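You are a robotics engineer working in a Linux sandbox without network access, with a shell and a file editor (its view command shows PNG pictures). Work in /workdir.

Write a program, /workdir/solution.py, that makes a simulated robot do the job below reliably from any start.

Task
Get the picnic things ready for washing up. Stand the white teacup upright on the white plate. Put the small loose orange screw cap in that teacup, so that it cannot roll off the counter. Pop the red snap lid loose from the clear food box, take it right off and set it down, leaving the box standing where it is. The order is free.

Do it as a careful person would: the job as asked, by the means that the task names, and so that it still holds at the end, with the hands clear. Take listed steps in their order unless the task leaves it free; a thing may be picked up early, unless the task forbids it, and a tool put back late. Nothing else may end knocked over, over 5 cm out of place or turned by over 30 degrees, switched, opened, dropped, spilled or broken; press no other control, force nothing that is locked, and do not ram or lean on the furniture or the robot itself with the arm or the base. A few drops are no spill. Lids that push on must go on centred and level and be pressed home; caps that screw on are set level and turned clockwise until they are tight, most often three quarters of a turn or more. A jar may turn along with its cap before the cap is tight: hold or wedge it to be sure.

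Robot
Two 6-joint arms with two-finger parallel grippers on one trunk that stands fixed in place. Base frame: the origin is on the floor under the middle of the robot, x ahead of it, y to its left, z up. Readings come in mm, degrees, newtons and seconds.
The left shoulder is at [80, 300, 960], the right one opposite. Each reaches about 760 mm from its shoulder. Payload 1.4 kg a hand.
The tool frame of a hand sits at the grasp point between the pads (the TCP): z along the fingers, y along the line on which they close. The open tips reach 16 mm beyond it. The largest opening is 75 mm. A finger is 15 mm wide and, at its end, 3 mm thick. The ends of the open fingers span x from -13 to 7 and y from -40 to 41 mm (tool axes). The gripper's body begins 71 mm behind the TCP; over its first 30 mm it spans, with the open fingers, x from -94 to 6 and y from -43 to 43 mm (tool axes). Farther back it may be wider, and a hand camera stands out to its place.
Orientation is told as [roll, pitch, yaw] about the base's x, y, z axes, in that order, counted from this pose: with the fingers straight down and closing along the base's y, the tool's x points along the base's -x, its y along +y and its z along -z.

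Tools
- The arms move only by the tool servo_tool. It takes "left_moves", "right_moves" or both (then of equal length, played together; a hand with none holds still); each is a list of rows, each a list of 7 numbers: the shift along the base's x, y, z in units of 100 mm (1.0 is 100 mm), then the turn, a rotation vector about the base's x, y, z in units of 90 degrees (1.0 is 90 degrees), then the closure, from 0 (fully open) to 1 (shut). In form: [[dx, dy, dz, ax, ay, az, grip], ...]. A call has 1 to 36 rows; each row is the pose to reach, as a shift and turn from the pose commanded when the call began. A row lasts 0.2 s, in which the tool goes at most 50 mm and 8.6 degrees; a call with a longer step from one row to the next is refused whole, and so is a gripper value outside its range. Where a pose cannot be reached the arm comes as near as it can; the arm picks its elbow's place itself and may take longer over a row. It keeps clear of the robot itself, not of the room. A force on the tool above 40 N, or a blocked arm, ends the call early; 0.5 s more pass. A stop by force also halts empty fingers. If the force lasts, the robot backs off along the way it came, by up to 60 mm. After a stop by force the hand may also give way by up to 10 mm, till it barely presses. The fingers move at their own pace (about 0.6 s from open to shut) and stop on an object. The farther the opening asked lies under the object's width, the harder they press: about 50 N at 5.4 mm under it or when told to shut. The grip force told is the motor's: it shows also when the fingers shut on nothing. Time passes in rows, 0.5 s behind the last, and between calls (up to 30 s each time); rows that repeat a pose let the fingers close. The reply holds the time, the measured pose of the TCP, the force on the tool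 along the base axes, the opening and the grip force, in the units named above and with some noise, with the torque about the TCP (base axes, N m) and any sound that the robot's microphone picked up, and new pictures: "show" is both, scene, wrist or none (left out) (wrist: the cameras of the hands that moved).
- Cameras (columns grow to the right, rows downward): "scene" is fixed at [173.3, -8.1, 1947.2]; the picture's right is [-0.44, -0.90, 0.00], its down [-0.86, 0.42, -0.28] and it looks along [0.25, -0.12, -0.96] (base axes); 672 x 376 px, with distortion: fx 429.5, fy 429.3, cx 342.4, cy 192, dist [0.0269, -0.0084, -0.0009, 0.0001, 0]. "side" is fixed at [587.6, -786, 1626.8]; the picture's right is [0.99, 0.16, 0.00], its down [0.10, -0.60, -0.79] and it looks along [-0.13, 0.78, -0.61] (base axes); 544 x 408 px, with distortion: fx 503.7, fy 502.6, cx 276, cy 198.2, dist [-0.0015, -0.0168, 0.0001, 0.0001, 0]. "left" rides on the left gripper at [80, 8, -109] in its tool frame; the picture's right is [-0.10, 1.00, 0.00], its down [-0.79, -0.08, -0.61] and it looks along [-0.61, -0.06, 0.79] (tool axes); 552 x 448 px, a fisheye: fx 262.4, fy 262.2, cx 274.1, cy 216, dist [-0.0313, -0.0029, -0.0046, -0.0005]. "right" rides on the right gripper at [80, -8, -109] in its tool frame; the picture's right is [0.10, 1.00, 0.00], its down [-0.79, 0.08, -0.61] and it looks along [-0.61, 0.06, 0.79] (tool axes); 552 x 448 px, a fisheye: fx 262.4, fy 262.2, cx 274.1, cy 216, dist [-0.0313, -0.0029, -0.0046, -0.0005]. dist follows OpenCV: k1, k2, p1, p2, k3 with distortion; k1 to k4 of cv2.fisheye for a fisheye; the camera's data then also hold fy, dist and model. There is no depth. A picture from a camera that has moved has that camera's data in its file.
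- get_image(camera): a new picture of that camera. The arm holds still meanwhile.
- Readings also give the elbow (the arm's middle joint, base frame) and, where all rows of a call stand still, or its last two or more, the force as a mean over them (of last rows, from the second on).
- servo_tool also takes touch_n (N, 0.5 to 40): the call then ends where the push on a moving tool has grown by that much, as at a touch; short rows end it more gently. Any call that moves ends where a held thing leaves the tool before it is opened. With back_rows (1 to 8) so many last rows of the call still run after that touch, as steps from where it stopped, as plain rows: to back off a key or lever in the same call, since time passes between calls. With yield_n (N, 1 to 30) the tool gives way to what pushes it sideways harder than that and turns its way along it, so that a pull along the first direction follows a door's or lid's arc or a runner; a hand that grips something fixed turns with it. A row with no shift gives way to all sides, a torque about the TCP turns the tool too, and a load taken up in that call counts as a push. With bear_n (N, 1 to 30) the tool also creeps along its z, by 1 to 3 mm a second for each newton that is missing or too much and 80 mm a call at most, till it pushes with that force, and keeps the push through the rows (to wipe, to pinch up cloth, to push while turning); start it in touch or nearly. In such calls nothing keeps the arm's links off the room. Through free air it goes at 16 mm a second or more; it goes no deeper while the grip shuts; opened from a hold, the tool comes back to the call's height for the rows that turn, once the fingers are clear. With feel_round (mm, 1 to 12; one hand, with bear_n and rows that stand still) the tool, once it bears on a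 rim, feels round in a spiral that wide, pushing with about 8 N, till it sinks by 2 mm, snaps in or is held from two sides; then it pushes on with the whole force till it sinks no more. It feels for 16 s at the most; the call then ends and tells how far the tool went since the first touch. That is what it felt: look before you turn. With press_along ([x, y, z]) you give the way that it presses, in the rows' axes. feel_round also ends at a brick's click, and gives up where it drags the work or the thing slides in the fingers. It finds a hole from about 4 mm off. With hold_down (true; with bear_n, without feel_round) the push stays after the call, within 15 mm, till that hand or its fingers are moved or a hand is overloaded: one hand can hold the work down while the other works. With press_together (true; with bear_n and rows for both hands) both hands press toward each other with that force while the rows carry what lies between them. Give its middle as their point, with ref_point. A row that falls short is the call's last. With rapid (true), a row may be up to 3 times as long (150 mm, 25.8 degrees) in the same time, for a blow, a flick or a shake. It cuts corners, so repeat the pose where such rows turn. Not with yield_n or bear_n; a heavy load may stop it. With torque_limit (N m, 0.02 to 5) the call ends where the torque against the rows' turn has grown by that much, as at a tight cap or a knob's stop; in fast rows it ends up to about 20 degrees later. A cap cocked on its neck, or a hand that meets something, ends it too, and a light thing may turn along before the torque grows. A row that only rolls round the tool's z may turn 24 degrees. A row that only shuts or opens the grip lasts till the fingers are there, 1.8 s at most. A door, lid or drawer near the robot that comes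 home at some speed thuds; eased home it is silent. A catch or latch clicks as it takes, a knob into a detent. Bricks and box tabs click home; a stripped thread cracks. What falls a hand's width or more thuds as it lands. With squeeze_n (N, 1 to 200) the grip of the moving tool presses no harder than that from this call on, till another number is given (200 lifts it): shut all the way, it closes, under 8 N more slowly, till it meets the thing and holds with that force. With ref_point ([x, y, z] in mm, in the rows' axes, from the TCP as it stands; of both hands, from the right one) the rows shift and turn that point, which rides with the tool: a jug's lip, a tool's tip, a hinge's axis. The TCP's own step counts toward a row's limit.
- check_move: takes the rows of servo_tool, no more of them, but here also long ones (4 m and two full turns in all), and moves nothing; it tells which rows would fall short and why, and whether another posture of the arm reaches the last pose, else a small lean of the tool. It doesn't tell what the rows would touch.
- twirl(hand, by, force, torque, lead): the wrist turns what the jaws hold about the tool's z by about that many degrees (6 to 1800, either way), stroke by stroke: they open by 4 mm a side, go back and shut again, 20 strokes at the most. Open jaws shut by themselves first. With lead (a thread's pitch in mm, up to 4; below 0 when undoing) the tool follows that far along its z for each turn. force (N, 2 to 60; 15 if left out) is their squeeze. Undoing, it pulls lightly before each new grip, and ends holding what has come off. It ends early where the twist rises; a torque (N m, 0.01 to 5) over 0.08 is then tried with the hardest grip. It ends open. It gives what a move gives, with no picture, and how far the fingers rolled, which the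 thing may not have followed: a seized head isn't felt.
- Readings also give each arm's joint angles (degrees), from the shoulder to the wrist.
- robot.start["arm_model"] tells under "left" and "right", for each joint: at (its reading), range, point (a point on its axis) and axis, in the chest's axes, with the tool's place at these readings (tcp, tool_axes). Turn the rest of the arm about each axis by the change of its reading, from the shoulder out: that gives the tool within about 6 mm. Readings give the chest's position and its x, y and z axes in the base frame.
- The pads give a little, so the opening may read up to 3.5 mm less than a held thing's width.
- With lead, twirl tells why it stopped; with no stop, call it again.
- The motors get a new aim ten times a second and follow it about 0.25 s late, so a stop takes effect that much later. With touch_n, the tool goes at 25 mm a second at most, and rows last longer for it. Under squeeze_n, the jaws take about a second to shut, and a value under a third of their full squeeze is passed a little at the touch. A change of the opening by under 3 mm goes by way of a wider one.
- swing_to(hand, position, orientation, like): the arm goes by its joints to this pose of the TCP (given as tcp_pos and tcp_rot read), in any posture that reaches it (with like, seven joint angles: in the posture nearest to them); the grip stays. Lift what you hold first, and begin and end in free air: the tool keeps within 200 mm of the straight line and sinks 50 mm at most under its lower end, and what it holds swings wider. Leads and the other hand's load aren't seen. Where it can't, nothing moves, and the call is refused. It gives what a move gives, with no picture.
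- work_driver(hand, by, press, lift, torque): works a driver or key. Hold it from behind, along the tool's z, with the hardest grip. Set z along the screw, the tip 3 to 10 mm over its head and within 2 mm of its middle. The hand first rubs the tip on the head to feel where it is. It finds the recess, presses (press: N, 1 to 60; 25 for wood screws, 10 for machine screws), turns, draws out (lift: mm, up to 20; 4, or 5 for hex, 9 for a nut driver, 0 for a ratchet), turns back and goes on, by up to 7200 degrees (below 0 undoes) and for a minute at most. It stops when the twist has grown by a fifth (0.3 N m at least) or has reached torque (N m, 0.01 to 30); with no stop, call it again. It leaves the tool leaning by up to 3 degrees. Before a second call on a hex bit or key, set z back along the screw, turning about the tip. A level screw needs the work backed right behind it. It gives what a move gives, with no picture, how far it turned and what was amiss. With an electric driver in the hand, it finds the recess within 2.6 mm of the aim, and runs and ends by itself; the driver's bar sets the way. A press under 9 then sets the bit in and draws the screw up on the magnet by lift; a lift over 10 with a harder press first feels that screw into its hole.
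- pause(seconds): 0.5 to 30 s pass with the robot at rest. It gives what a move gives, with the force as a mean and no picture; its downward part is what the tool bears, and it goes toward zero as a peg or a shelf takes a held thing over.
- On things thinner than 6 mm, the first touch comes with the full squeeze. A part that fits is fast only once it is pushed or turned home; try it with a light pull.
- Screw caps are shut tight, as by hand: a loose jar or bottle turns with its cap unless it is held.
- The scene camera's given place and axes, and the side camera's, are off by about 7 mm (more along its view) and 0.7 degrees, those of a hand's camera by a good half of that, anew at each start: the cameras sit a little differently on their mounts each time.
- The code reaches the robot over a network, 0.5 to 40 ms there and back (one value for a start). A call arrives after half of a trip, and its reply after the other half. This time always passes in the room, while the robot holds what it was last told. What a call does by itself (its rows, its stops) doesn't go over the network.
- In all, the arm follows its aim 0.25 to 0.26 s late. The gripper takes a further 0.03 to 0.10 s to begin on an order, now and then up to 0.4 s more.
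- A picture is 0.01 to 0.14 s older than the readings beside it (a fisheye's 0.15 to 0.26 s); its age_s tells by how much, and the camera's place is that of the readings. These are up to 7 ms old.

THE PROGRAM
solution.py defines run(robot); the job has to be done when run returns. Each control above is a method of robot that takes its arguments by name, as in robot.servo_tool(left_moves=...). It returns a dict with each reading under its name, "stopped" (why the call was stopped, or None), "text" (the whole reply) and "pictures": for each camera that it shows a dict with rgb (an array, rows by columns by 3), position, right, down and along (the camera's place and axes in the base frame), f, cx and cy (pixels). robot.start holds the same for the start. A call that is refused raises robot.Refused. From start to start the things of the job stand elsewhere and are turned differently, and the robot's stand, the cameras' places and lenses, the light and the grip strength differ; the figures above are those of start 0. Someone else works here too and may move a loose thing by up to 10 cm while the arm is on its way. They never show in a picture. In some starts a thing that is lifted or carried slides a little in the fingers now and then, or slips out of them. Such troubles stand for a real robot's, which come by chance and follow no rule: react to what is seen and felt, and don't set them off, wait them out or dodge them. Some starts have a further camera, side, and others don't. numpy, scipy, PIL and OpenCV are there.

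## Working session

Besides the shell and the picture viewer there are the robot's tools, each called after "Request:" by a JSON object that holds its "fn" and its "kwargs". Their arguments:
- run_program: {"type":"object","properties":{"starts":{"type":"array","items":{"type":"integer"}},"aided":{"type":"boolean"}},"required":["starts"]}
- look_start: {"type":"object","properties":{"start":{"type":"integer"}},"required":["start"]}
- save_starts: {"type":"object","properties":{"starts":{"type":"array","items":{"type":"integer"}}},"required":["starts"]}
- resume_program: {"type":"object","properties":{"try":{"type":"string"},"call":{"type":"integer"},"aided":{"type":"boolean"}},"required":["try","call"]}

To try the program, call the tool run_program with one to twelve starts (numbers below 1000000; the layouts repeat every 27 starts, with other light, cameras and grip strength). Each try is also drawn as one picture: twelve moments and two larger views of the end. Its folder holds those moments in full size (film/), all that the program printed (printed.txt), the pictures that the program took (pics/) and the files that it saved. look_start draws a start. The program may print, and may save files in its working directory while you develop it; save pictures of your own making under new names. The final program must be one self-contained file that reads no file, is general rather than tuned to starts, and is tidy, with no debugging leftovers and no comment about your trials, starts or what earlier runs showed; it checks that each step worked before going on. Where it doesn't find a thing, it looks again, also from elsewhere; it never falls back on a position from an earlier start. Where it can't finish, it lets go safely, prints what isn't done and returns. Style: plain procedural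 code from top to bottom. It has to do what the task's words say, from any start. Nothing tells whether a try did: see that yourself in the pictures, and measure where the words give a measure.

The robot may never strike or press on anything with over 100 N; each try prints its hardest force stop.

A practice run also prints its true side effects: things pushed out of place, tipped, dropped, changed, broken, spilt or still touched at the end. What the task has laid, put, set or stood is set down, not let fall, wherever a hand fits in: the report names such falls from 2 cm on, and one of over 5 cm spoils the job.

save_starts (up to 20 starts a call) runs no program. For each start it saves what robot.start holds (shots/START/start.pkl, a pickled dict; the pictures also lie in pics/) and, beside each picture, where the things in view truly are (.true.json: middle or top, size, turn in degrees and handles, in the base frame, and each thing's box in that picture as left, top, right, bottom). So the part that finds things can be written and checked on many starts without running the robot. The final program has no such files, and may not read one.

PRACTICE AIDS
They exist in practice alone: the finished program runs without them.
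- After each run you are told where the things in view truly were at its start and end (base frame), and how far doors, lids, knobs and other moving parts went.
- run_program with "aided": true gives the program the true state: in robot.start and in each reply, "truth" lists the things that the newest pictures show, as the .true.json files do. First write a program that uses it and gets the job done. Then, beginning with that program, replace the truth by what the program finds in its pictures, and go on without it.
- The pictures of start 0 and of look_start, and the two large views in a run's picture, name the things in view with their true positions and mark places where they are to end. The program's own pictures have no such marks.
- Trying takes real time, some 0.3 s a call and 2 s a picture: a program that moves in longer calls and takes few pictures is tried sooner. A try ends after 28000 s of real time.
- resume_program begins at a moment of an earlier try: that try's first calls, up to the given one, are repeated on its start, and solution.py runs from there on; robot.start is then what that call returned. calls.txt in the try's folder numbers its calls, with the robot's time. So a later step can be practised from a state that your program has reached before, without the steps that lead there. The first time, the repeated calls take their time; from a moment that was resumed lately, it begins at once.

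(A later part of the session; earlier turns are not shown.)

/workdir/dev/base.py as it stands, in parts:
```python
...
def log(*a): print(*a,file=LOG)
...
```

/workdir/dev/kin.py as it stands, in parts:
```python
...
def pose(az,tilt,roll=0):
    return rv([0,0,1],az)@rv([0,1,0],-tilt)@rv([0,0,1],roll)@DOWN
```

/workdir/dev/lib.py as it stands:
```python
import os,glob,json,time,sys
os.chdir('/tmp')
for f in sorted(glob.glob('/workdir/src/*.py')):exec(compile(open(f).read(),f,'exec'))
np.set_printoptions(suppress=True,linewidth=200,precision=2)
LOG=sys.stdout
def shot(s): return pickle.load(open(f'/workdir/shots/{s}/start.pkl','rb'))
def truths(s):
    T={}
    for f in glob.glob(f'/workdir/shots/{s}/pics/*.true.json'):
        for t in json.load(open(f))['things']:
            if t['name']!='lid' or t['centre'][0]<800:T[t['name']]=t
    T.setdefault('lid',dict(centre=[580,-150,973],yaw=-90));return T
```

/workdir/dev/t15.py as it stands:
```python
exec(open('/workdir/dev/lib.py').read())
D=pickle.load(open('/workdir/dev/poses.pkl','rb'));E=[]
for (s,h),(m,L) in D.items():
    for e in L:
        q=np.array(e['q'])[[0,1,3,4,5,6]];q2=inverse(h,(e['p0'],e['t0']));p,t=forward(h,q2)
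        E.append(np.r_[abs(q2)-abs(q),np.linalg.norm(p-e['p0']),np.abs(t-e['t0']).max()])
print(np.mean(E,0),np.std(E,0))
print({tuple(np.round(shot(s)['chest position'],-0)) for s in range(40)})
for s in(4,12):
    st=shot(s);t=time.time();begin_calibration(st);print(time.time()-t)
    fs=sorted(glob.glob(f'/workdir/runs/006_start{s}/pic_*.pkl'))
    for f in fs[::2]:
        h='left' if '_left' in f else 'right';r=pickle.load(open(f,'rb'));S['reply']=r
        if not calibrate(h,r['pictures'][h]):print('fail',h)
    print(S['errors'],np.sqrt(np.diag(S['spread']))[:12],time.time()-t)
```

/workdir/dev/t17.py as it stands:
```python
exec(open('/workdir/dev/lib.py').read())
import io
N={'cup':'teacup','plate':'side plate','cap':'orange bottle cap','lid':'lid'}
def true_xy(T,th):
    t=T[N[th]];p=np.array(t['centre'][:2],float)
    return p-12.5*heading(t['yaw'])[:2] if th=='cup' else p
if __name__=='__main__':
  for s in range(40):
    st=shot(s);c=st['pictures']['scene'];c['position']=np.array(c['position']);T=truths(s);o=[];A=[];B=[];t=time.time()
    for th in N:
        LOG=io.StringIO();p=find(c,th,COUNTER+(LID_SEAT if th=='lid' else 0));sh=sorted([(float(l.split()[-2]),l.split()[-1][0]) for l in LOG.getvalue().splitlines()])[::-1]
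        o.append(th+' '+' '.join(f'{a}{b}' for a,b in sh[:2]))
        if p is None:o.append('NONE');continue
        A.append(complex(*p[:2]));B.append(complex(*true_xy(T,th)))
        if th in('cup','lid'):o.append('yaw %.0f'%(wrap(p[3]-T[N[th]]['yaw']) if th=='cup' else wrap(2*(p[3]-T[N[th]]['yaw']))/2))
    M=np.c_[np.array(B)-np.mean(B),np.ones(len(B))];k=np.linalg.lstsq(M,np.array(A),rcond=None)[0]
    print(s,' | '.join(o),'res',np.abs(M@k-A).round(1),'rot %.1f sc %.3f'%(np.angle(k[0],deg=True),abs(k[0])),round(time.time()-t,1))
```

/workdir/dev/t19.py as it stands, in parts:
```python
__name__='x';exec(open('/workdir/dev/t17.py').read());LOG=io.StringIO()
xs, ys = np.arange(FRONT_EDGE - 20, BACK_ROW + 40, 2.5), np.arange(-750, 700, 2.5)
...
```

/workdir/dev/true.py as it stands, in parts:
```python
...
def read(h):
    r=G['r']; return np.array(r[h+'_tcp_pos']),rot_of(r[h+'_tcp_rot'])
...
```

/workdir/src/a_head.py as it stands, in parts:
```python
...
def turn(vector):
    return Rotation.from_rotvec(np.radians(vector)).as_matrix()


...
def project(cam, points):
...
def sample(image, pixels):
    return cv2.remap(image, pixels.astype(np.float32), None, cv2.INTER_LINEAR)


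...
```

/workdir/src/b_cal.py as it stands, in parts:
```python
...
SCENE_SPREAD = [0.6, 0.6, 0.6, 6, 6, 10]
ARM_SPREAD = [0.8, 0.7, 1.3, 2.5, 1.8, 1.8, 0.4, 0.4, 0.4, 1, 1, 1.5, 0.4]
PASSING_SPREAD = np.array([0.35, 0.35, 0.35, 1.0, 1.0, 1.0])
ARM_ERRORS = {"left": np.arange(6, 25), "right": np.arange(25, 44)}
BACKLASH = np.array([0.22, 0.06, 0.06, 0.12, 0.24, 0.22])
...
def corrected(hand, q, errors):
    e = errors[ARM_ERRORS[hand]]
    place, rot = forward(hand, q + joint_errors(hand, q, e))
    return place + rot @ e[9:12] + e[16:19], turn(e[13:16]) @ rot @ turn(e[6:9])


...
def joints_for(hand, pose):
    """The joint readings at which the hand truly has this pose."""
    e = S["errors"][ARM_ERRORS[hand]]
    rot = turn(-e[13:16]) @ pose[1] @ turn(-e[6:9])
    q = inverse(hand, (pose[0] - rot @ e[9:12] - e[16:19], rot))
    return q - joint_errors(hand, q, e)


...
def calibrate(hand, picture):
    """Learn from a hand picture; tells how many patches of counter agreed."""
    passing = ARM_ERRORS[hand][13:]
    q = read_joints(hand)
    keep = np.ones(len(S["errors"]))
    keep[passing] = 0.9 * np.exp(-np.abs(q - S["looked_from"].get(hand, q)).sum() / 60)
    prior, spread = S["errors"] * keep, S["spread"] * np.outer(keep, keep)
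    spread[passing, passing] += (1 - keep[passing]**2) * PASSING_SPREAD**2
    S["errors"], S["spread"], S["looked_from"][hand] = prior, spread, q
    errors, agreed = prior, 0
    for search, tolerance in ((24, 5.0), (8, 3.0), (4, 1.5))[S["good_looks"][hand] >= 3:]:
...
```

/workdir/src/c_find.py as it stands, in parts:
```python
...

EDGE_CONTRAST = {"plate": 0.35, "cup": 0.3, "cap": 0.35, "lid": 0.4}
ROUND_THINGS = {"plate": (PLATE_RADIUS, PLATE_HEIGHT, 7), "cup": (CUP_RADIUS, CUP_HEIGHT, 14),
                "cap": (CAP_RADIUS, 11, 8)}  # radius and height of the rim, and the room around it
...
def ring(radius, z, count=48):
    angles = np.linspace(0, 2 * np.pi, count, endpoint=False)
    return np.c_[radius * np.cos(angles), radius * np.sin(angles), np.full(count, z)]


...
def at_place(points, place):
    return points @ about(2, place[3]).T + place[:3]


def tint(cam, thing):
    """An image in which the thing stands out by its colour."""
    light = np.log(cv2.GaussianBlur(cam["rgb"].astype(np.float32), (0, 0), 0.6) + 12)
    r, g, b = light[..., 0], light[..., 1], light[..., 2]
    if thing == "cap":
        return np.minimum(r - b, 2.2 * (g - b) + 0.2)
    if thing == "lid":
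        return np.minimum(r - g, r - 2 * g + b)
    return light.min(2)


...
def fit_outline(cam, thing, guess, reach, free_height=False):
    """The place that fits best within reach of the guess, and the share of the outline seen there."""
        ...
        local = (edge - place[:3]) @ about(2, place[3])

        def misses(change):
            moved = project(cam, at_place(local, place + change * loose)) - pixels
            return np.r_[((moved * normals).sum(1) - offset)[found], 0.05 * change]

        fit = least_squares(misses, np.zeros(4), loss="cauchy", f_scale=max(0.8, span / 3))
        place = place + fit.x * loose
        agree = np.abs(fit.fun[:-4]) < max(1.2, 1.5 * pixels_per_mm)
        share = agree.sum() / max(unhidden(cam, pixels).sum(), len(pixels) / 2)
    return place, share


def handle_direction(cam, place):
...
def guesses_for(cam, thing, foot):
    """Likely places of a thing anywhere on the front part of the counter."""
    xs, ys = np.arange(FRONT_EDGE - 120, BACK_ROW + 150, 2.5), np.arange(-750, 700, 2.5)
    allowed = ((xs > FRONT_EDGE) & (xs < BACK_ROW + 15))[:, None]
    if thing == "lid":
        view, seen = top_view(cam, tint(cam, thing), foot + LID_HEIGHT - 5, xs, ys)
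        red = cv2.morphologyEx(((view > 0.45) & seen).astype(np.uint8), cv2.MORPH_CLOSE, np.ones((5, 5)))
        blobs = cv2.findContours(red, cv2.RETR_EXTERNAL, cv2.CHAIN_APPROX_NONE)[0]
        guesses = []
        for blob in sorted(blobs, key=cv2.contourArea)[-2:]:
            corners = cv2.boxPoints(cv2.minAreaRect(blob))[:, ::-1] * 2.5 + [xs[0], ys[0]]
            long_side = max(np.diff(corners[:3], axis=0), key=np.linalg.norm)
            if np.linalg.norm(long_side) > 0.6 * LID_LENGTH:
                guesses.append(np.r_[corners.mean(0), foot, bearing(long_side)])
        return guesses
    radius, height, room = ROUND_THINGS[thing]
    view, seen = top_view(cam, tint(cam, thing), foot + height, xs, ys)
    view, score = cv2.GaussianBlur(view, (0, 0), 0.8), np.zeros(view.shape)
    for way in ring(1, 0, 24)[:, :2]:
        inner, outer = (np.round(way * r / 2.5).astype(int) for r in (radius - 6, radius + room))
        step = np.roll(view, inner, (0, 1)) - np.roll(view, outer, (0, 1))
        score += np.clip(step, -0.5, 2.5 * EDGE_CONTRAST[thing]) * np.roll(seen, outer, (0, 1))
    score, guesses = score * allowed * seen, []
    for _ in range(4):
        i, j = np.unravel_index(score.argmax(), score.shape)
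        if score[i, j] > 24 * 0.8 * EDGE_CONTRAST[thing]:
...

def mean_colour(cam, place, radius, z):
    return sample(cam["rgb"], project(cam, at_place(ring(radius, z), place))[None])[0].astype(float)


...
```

```bash
cd /workdir; python3 - <<'E'
p='src/b_cal.py';s=open(p).read()
s=s.replace("1, 1, 1.5, 0.4]","1, 1, 1.5, 0.4, 6, 6, 3]").replace("np.arange(6, 25), \"right\": np.arange(25, 44)","np.arange(6, 28), \"right\": np.arange(28, 50)")
s=s.replace("return place + rot @ e[9:12] + e[16:19], turn(e[13:16]) @ rot","return place + rot @ e[9:12] + e[13:16] + e[19:], turn(e[16:19]) @ rot")
s=s.replace("rot = turn(-e[13:16]) @ pose[1]","rot = turn(-e[16:19]) @ pose[1]").replace("rot @ e[9:12] - e[16:19], rot","rot @ e[9:12] - e[13:16] - e[19:], rot").replace("ARM_ERRORS[hand][13:]","ARM_ERRORS[hand][16:]")
open(p,'w').write(s)
p='src/c_find.py';s=open(p).read()
s=s.replace('''    light = np.log(cv2.GaussianBlur(cam["rgb"].astype(np.float32), (0, 0), 0.6) + 12)
    r, g, b = light[..., 0], light[..., 1], light[..., 2]
    if thing == "cap":
        return np.minimum(r - b, 2.2 * (g - b) + 0.2)
    if thing == "lid":
        return np.minimum(r - g, r - 2 * g + b)
    return light.min(2)
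''','''    red, green, blue = cv2.split(cv2.GaussianBlur(cam["rgb"].astype(np.float32), (0, 0), 0.6))
    r, g, b = np.log(red + 12), np.log(green + 12), np.log(blue + 12)
    if thing == "cap":
        strength = np.maximum(np.minimum(red - blue, 2.5 * (green - blue) + 20), 0)
        return (np.minimum(r - b, 2.2 * (g - b) + 0.2) + np.log(strength + 15)) / 2
    if thing == "lid":
        return np.minimum(r - g, r - 2 * g + b)
    return np.minimum(r, b)
''')
a=s.index("    view, score = cv2.GaussianBlur(view");b=s.index("def mean_colour")
s=s[:a]+'''    view, steps = cv2.GaussianBlur(view, (0, 0), 0.8), []
    for way in ring(1, 0, 24)[:, :2]:
        inner, outer = (np.round(way * r / 2.5).astype(int) for r in (radius - 6.5, radius + room))
        steps.append((np.roll(view, inner, (0, 1)) - np.roll(view, outer, (0, 1))) * np.roll(seen, outer, (0, 1)))
    score, guesses = np.sort(steps, 0)[4:12].mean(0) * allowed * seen, []
    while score.max() > 1.2 * EDGE_CONTRAST[thing] and len(guesses) < 12:
        i, j = np.unravel_index(score.argmax(), score.shape)
        log("    guess", thing, xs[i], ys[j], round(float(score.max()) * 100))  # DEV
        guesses.append(np.array([xs[i], ys[j], foot, 0.0]))
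        cv2.circle(score, (int(j), int(i)), int(radius / 2.5) + 4, 0, -1)
    return guesses


def colours(cam, place, radius, z):
    return sample(cam["rgb"], project(cam, at_place(ring(radius, z), place))[None])[0].astype(float)


def looks_right(cam, thing, place):
    """Colour checks against look-alikes, such as a blue mug that is white inside."""
    if thing == "lid":
        return True
    radius, height, room = ROUND_THINGS[thing]
    around = np.vstack([colours(cam, place, radius + more, height) for more in (room, 20, 35)])
    if (around[:, 2] > 1.3 * around[:, 0] + 15).mean() > 0.04:
        return False
    r, g, b = np.median(colours(cam, place, radius * (0.5 if thing == "cap" else 0.85), height), axis=0)
    return r > 1.7 * b and r > 1.2 * g > 1.4 * b if thing == "cap" else b > 0.62 * r


def find(cam, thing, foot):
    """The thing's place in a picture, or None."""
    for guess in guesses_for(cam, thing, foot):
        place, share = fit_outline(cam, thing, guess, 6 if thing == "cap" else 12)
        log("    try", thing, place, round(100 * share), looks_right(cam, thing, place))  # DEV
        if share > 0.55 and looks_right(cam, thing, place):
            if thing == "cup":
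                place[3] = handle_direction(cam, place)
            return place
    return None


'''
s=s.replace("sorted(blobs, key=cv2.contourArea)[-2:]","sorted(blobs, key=cv2.contourArea, reverse=True)[:2]")
s=s.replace("max(1.2, 1.5 * pixels_per_mm)","1 + (1 + 0.012 * np.ptp(shape[:, 0])) * pixels_per_mm")
s=s.replace('EDGE_CONTRAST = {"plate": 0.35, "cup": 0.3, "cap": 0.35, "lid": 0.4}','EDGE_CONTRAST = {"plate": 0.3, "cup": 0.3, "cap": 0.3, "lid": 0.4}')
open(p,'w').write(s)
p='dev/t17.py';s=open(p).read()
s=s.replace("sh=sorted([(float(l.split()[-2]),l.split()[-1][0]) for l in LOG.getvalue().splitlines()])[::-1]","sh=[(l.split()[-2],l.split()[-1][0]) for l in LOG.getvalue().splitlines() if 'try' in l];gs=[l.split()[-1] for l in LOG.getvalue().splitlines() if 'guess' in l]").replace("for a,b in sh[:2]))","for a,b in sh[-2:])+' g'+','.join(gs[:2]))").replace(",round(time.time()-t,1))",")")
open(p,'w').write(s)
E
python3 dev/t17.py; sed -i "s/S\['reply'\]=r/note(r)/" dev/t15.py; python3 dev/t15.py | cut -c1-110 | tail -42
```

```text
0 cup 96T g85,38 | yaw 2 | plate 100T g115 | cap 62F 100T g128,124 | lid 100T g | yaw 1 res [0.4 0.5 0.2 0.2] rot 0.8 sc 0.996
1 cup 96T g73,37 | yaw 0 | plate 100T g117 | cap 78F 86T g104,90 | lid 100T g | yaw 2 res [0.  0.8 1.7 1.6] rot 0.9 sc 0.995
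2 cup 96T g78,41 | yaw 0 | plate 100T g120 | cap 72F 100T g119,102 | lid 100T g | yaw -1 res [0.5 0.8 0.5 0.3] rot -0.2 sc 1.011
3 cup 74T g70 | yaw 3 | plate 100T g100 | cap 100T g53 | lid 100T g | yaw -2 res [2.1 3.1 2.5 1.6] rot 0.4 sc 1.017
4 cup 96T g75 | yaw 2 | plate 100T g86 | cap 100T g52,41 | lid 100T g | yaw 0 res [0.2 0.4 0.5 0.3] rot 0.9 sc 0.993
5 cup 93T g82,36 | yaw 0 | plate 100T g124 | cap 69F 100T g118,110 | lid 100T g | yaw 0 res [0.1 0.4 0.3 0.4] rot 0.5 sc 1.011
6 cup 94T g77,37 | yaw 4 | plate 100T g124 | cap 79F 89T g112,99 | lid 97T g | yaw 1 res [0.9 1.8 0.3 1. ] rot 0.9 sc 1.001
7 cup 96T g82 | yaw 0 | plate 100T g95 | cap 44F 35F g148,131 | NONE | lid 100T g | yaw -1 res [0.7 1.2 0.5] rot -0.4 sc 1.008
8 cup 96T g79,39 | yaw 0 | plate 100T g117 | cap 74F 100T g123,112 | lid 100T g | yaw 0 res [0.4 0.4 0.7 0.2] rot 0.1 sc 0.997
9 cup 85T g77 | yaw 0 | plate 100T g122 | cap 100T g65,40 | lid 96T g | yaw -2 res [0.7 1.1 0.7 0.7] rot 0.2 sc 1.007
10 cup 96T g82 | yaw 0 | plate 100T g122 | cap 83F 100T g130,60 | lid 100T g | yaw -0 res [0.3 0.7 0.3 0.1] rot -0.1 sc 1.004
11 cup 93T g80 | yaw 1 | plate 100T g118 | cap 78F 100T g107,75 | lid 100T g | yaw -0 res [0.3 0.3 0.6 0.6] rot -0.0 sc 0.988
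12 cup 97T g66 | yaw 1 | plate 100T g112 | cap 83F 100T g93,90 | lid 100T g | yaw 1 res [0.2 0.5 0.9 0.7] rot 0.5 sc 0.997
13 cup 94T g75 | yaw 3 | plate 100T g117 | cap 81F 100T g108,75 | lid 99T g | yaw 2 res [0.3 1.1 1.3 1.8] rot 1.3 sc 1.001
14 cup 96T g75 | yaw -2 | plate 100T g111 | cap 82F 100T g107,95 | lid 99T g | yaw 1 res [0.7 0.2 2.4 2.1] rot 0.8 sc 0.994
15 cup 78T g82,49 | yaw -2 | plate 94T g118 | cap 81F 100T g121,117 | lid 96T g | yaw -2 res [0.9 1.5 0.5 0.7] rot 0.0 sc 1.023
16 cup 94T g85 | yaw 2 | plate 100T g124 | cap 100T g61 | lid 99T g | yaw -1 res [0.4 0.6 0.4 0. ] rot -0.2 sc 1.014
17 cup 94T g80 | yaw 1 | plate 100T g107 | cap 42F 60F g136,118 | NONE | lid 100T g | yaw -1 res [0.3 0.7 0.4] rot 0.6 sc 1.006
18 cup 96T g67,38 | yaw -4 | plate 100T g112 | cap 69F 100T g122,121 | lid 100T g | yaw -2 res [0.6 0.4 0.9 0.8] rot -0.3 sc 1.001
19 cup 97T g62,45 | yaw 2 | plate 100T g123 | cap 60F 83T g108,98 | lid 97T g | yaw 1 res [0.9 1.4 2.1 2.2] rot 0.5 sc 1.006
20 cup 96T g92 | yaw 3 | plate 100T g122 | cap 100T g80 | lid 100T g | yaw -1 res [0.1 0.2 0.3 0.1] rot 0.2 sc 1.008
21 cup 93T g80,37 | yaw -3 | plate 100T g107 | cap 83F 100T g116,95 | lid 100T g | yaw -0 res [0.2 0.2 0.4 0.4] rot -0.5 sc 0.998
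22 cup 93T g86 | yaw 1 | plate 100T g115 | cap 61F 100T g140,121 | lid 100T g | yaw -0 res [0.2 0.2 0.5 0.4] rot 0.4 sc 1.009
23 cup 96T g83,38 | yaw -2 | plate 100T g116 | cap 100T g60 | lid 100T g | yaw -2 res [0.7 0.9 0.5 0.5] rot -0.8 sc 1.000
24 cup 90T g79 | yaw 3 | plate 100T g98 | cap 82F 100T g82,61 | lid 100T g | yaw 1 res [0.7 1.6 1.2 0.4] rot 0.7 sc 1.020
25 cup 96T g80,37 | yaw 0 | plate 100T g92 | cap 53F 100T g144,127 | lid 99T g | yaw -1 res [0.1 0.1 0.5 0.5] rot -0.6 sc 1.002
26 cup 94T g74 | yaw 1 | plate 100T g107 | cap 89F 100T g116,76 | lid 99T g | yaw 0 res [0.2 0.4 0.7 0.7] rot 0.6 sc 0.995
27 cup 96T g90 | yaw 2 | plate 100T g116 | cap 72F 100T g130,88 | lid 100T g | yaw 1 res [0.5 1.1 0.4 0.7] rot 0.5 sc 1.005
28 cup 93T g87 | yaw 0 | plate 100T g119 | cap 79F 100T g121,108 | lid 100T g | yaw -1 res [0.3 0.7 0.3 0.4] rot 0.4 sc 1.008
29 cup 96T g74 | yaw 0 | plate 100T g110 | cap 79F 100T g108,78 | lid 100T g | yaw -0 res [0.5 1.  0.3 0.4] rot -0.1 sc 1.000
30 cup 97T g90,40 | yaw -1 | plate 100T g113 | cap 62F 100T g93,80 | lid 100T g | yaw 0 res [0.2 0.4 0.6 0.4] rot 0.1 sc 0.994
31 cup 94T g84 | yaw -2 | plate 100T g102 | cap 89T g43 | lid 100T g | yaw -1 res [0.2 0.3 0.3 0.3] rot 0.2 sc 1.010
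32 cup 93T g68,44 | yaw -4 | plate 100T g112 | cap 57F 99T g103,90 | lid 97T g | yaw 0 res [1.2 3.4 0.7 2.4] rot 0.0 sc 1.012
33 cup 90T g86 | yaw 0 | plate 100T g104 | cap  g | NONE | lid 100T g | yaw -0 res [0.6 1.3 0.8] rot 0.5 sc 1.013
34 cup 97T g80,36 | yaw 0 | plate 100T g117 | cap 68F 100T g113,80 | lid 100T g | yaw -0 res [0.2 0.2 0.5 0.5] rot -0.5 sc 1.010
35 cup 97T g79 | yaw 0 | plate 100T g125 | cap 100T g46 | lid 100T g | yaw -2 res [1.2 1.4 1.2 1.3] rot 0.5 sc 1.010
36 cup 97T g85 | yaw 0 | plate 100T g114 | cap 100T g71 | lid 100T g | yaw -3 res [0.3 0.7 0.6 0.5] rot -0.7 sc 0.992
37 cup 96T g84,36 | yaw 0 | plate 100T g100 | cap 69F 97T g171,122 | lid 100T g | yaw -0 res [0.1 0.2 0.1 0.2] rot 0.3 sc 1.005
38 cup 74T g79 | yaw 1 | plate 100T g108 | cap 100T g55 | lid 99T g | yaw -2 res [0.7 0.9 1.3 1.5] rot 0.6 sc 1.024
39 cup 96T g77 | yaw 1 | plate 100T g98 | cap 65F 100T g163,115 | lid 97T g | yaw 1 res [0.2 0.4 0.9 0.6] rot 0.5 sc 1.007
0.9476473331451416
    look left 123 125 surprise 9.7 moved [-3.9, 7.5, 1.9] scene [-0.0, -0.1, 0.0, 0.5, -1.3, 13.1]
    look left 118 123 surprise 46.5 moved [2.5, -2.1, -0.1] scene [-0.1, -0.1, -0.0, 0.7, -1.1, 9.0]
    look left 104 105 surprise 2.6 moved [-0.9, -3.5, -2.0] scene [-0.1, -0.1, 0.0, 1.1, -0.5, 5.8]
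    look left 93 96 surprise 3.7 moved [-0.6, 1.8, -1.6] scene [-0.2, -0.0, 0.0, 1.4, 0.0, 8.8]
    look left 73 74 surprise 5.1 moved [3.5, -2.1, -1.1] scene [-0.2, -0.1, -0.1, 1.9, 1.0, 8.9]
    look left 69 73 surprise 4.3 moved [0.0, -2.5, -0.6] scene [-0.3, -0.0, -0.1, 2.2, 1.7, 8.0]
    look left 51 51 surprise 6.6 moved [1.7, 1.6, 2.2] scene [-0.3, -0.1, -0.1, 2.4, 1.5, 8.9]
    look left 118 118 surprise 3.9 moved [0.6, -1.1, -1.9] scene [-0.3, -0.1, -0.1, 1.8, 2.2, 8.7]
    look left 101 104 surprise 6.9 moved [0.8, -0.1, 0.3] scene [-0.3, -0.0, -0.0, 2.2, 1.7, 9.0]
    look right 186 186 surprise 1.4 moved [-1.1, 0.9, 1.5] scene [-0.4, -0.1, -0.1, 2.2, 2.6, 9.1]
    look right 183 183 surprise 0.2 moved [0.4, -0.0, -0.2] scene [-0.4, -0.1, -0.1, 1.7, 2.7, 9.0]
    look right 33 34 surprise 5.0 moved [-3.0, -1.6, -1.0] scene [-0.4, -0.1, -0.1, 1.8, 3.0, 10.2]
    look right 92 94 surprise 27.7 moved [0.7, 7.2, -1.4] scene [-0.4, -0.1, 0.1, 3.5, 2.8, 8.3]
    look right 167 167 surprise 24.6 moved [-2.3, -0.2, -3.4] scene [-0.2, -0.0, 0.0, 3.9, 1.3, 7.0]
    look right 74 75 surprise 11.3 moved [4.0, -4.2, 4.3] scene [-0.3, -0.0, 0.1, 4.6, 2.7, 8.6]
    look right 58 58 surprise 14.2 moved [0.1, 0.0, 0.3] scene [-0.3, -0.0, 0.0, 4.4, 2.7, 8.4]
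    look right 52 53 surprise 2.1 moved [0.6, -0.3, 1.2] scene [-0.3, -0.0, 0.0, 4.7, 2.7, 9.0]
[-0.3  -0.02  0.02  4.75  2.65  8.96  0.35  0.96 -1.24  3.02  1.75  0.41  0.04 -0.01  0.02  0.29 -0.29 -1.12  
 -0.17  0.2  -0.25 -0.13 -1.45  1.1   0.77  0.19 -7.3  -3.18  0.91  0.06  0.24 -0.24  0.35 -0.17  0.47] [0.18 
    look left 86 86 surprise 1.7 moved [2.8, 3.6, -0.4] scene [0.0, 0.1, -0.3, 0.9, -0.0, -0.1]
    look right 10 15 surprise 4.7 moved [-2.7, 12.7, -0.3] scene [-0.1, 0.2, -0.3, -0.5, -1.8, 4.5]
0.6979696750640869
    look left 150 150 surprise 1.5 moved [-1.8, 1.2, 1.0] scene [-0.0, 0.1, -0.2, -0.4, -3.9, 6.9]
    look left 146 147 surprise 11.2 moved [1.1, -0.9, -0.1] scene [-0.0, 0.1, -0.2, -0.5, -3.8, 5.4]
    look left 126 126 surprise 1.8 moved [0.1, -1.5, 1.0] scene [-0.0, 0.1, -0.2, -0.2, -3.8, 6.6]
    look left 48 49 surprise 4.0 moved [2.1, -2.6, -3.4] scene [-0.1, 0.1, -0.3, -0.4, -2.4, 3.7]
    look left 109 109 surprise 2.5 moved [-0.0, 1.2, -0.7] scene [-0.1, 0.0, -0.3, -0.5, -2.4, 4.0]
    look left 107 108 surprise 0.9 moved [-0.4, -0.6, -0.5] scene [-0.1, 0.1, -0.3, -0.2, -2.0, 4.4]
    look left 49 52 surprise 3.5 moved [1.0, 1.6, 0.6] scene [-0.1, 0.1, -0.3, -0.2, -2.3, 4.3]
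    look left 119 119 surprise 1.5 moved [0.5, -0.5, 0.4] scene [-0.2, 0.0, -0.3, -0.4, -2.1, 5.4]
    look left 148 148 surprise 1.3 moved [0.3, -0.5, 0.2] scene [-0.1, 0.1, -0.3, -0.2, -2.4, 5.7]
    look right 126 127 surprise 5.1 moved [2.9, -5.5, -6.6] scene [-0.1, 0.1, -0.3, -3.3, -2.0, 6.0]
    look right 127 128 surprise 2.5 moved [-0.0, -0.5, -0.1] scene [-0.1, 0.1, -0.3, -3.4, -2.0, 6.1]
    look right 53 53 surprise 2.2 moved [0.4, -1.4, -1.5] scene [-0.1, 0.1, -0.2, -3.6, -2.3, 5.6]
    look right 104 105 surprise 11.0 moved [-2.7, 1.4, -2.1] scene [-0.1, 0.1, -0.3, -3.2, -1.8, 5.6]
    look right 195 195 surprise 9.4 moved [-0.3, -3.8, 1.5] scene [-0.1, 0.1, -0.4, -4.0, -1.8, 7.2]
    look right 58 58 surprise 5.2 moved [2.3, 0.5, -1.4] scene [-0.1, 0.2, -0.5, -4.9, -1.7, 5.6]
    look right 62 62 surprise 7.0 moved [0.3, 0.2, 0.2] scene [-0.1, 0.1, -0.5, -5.1, -1.5, 5.7]
    look right 61 61 surprise 1.8 moved [0.8, -0.7, -0.4] scene [-0.1, 0.2, -0.5, -5.1, -1.6, 4.9]
[-0.08  0.16 -0.46 -5.09 -1.6   4.85 -0.38  0.42 -0.81 -0.59  1.35  1.92 -0.04 -0.07 -0.05 -0.09 -0.36 -0.13 -
 -2.47 -0.19 -0.42  0.06 -0.61  0.45  2.22 -0.41 13.99 -0.26 -2.59 -0.11  0.03 -0.2   0.56 -0.43 -0.2 ] [0.14 
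```

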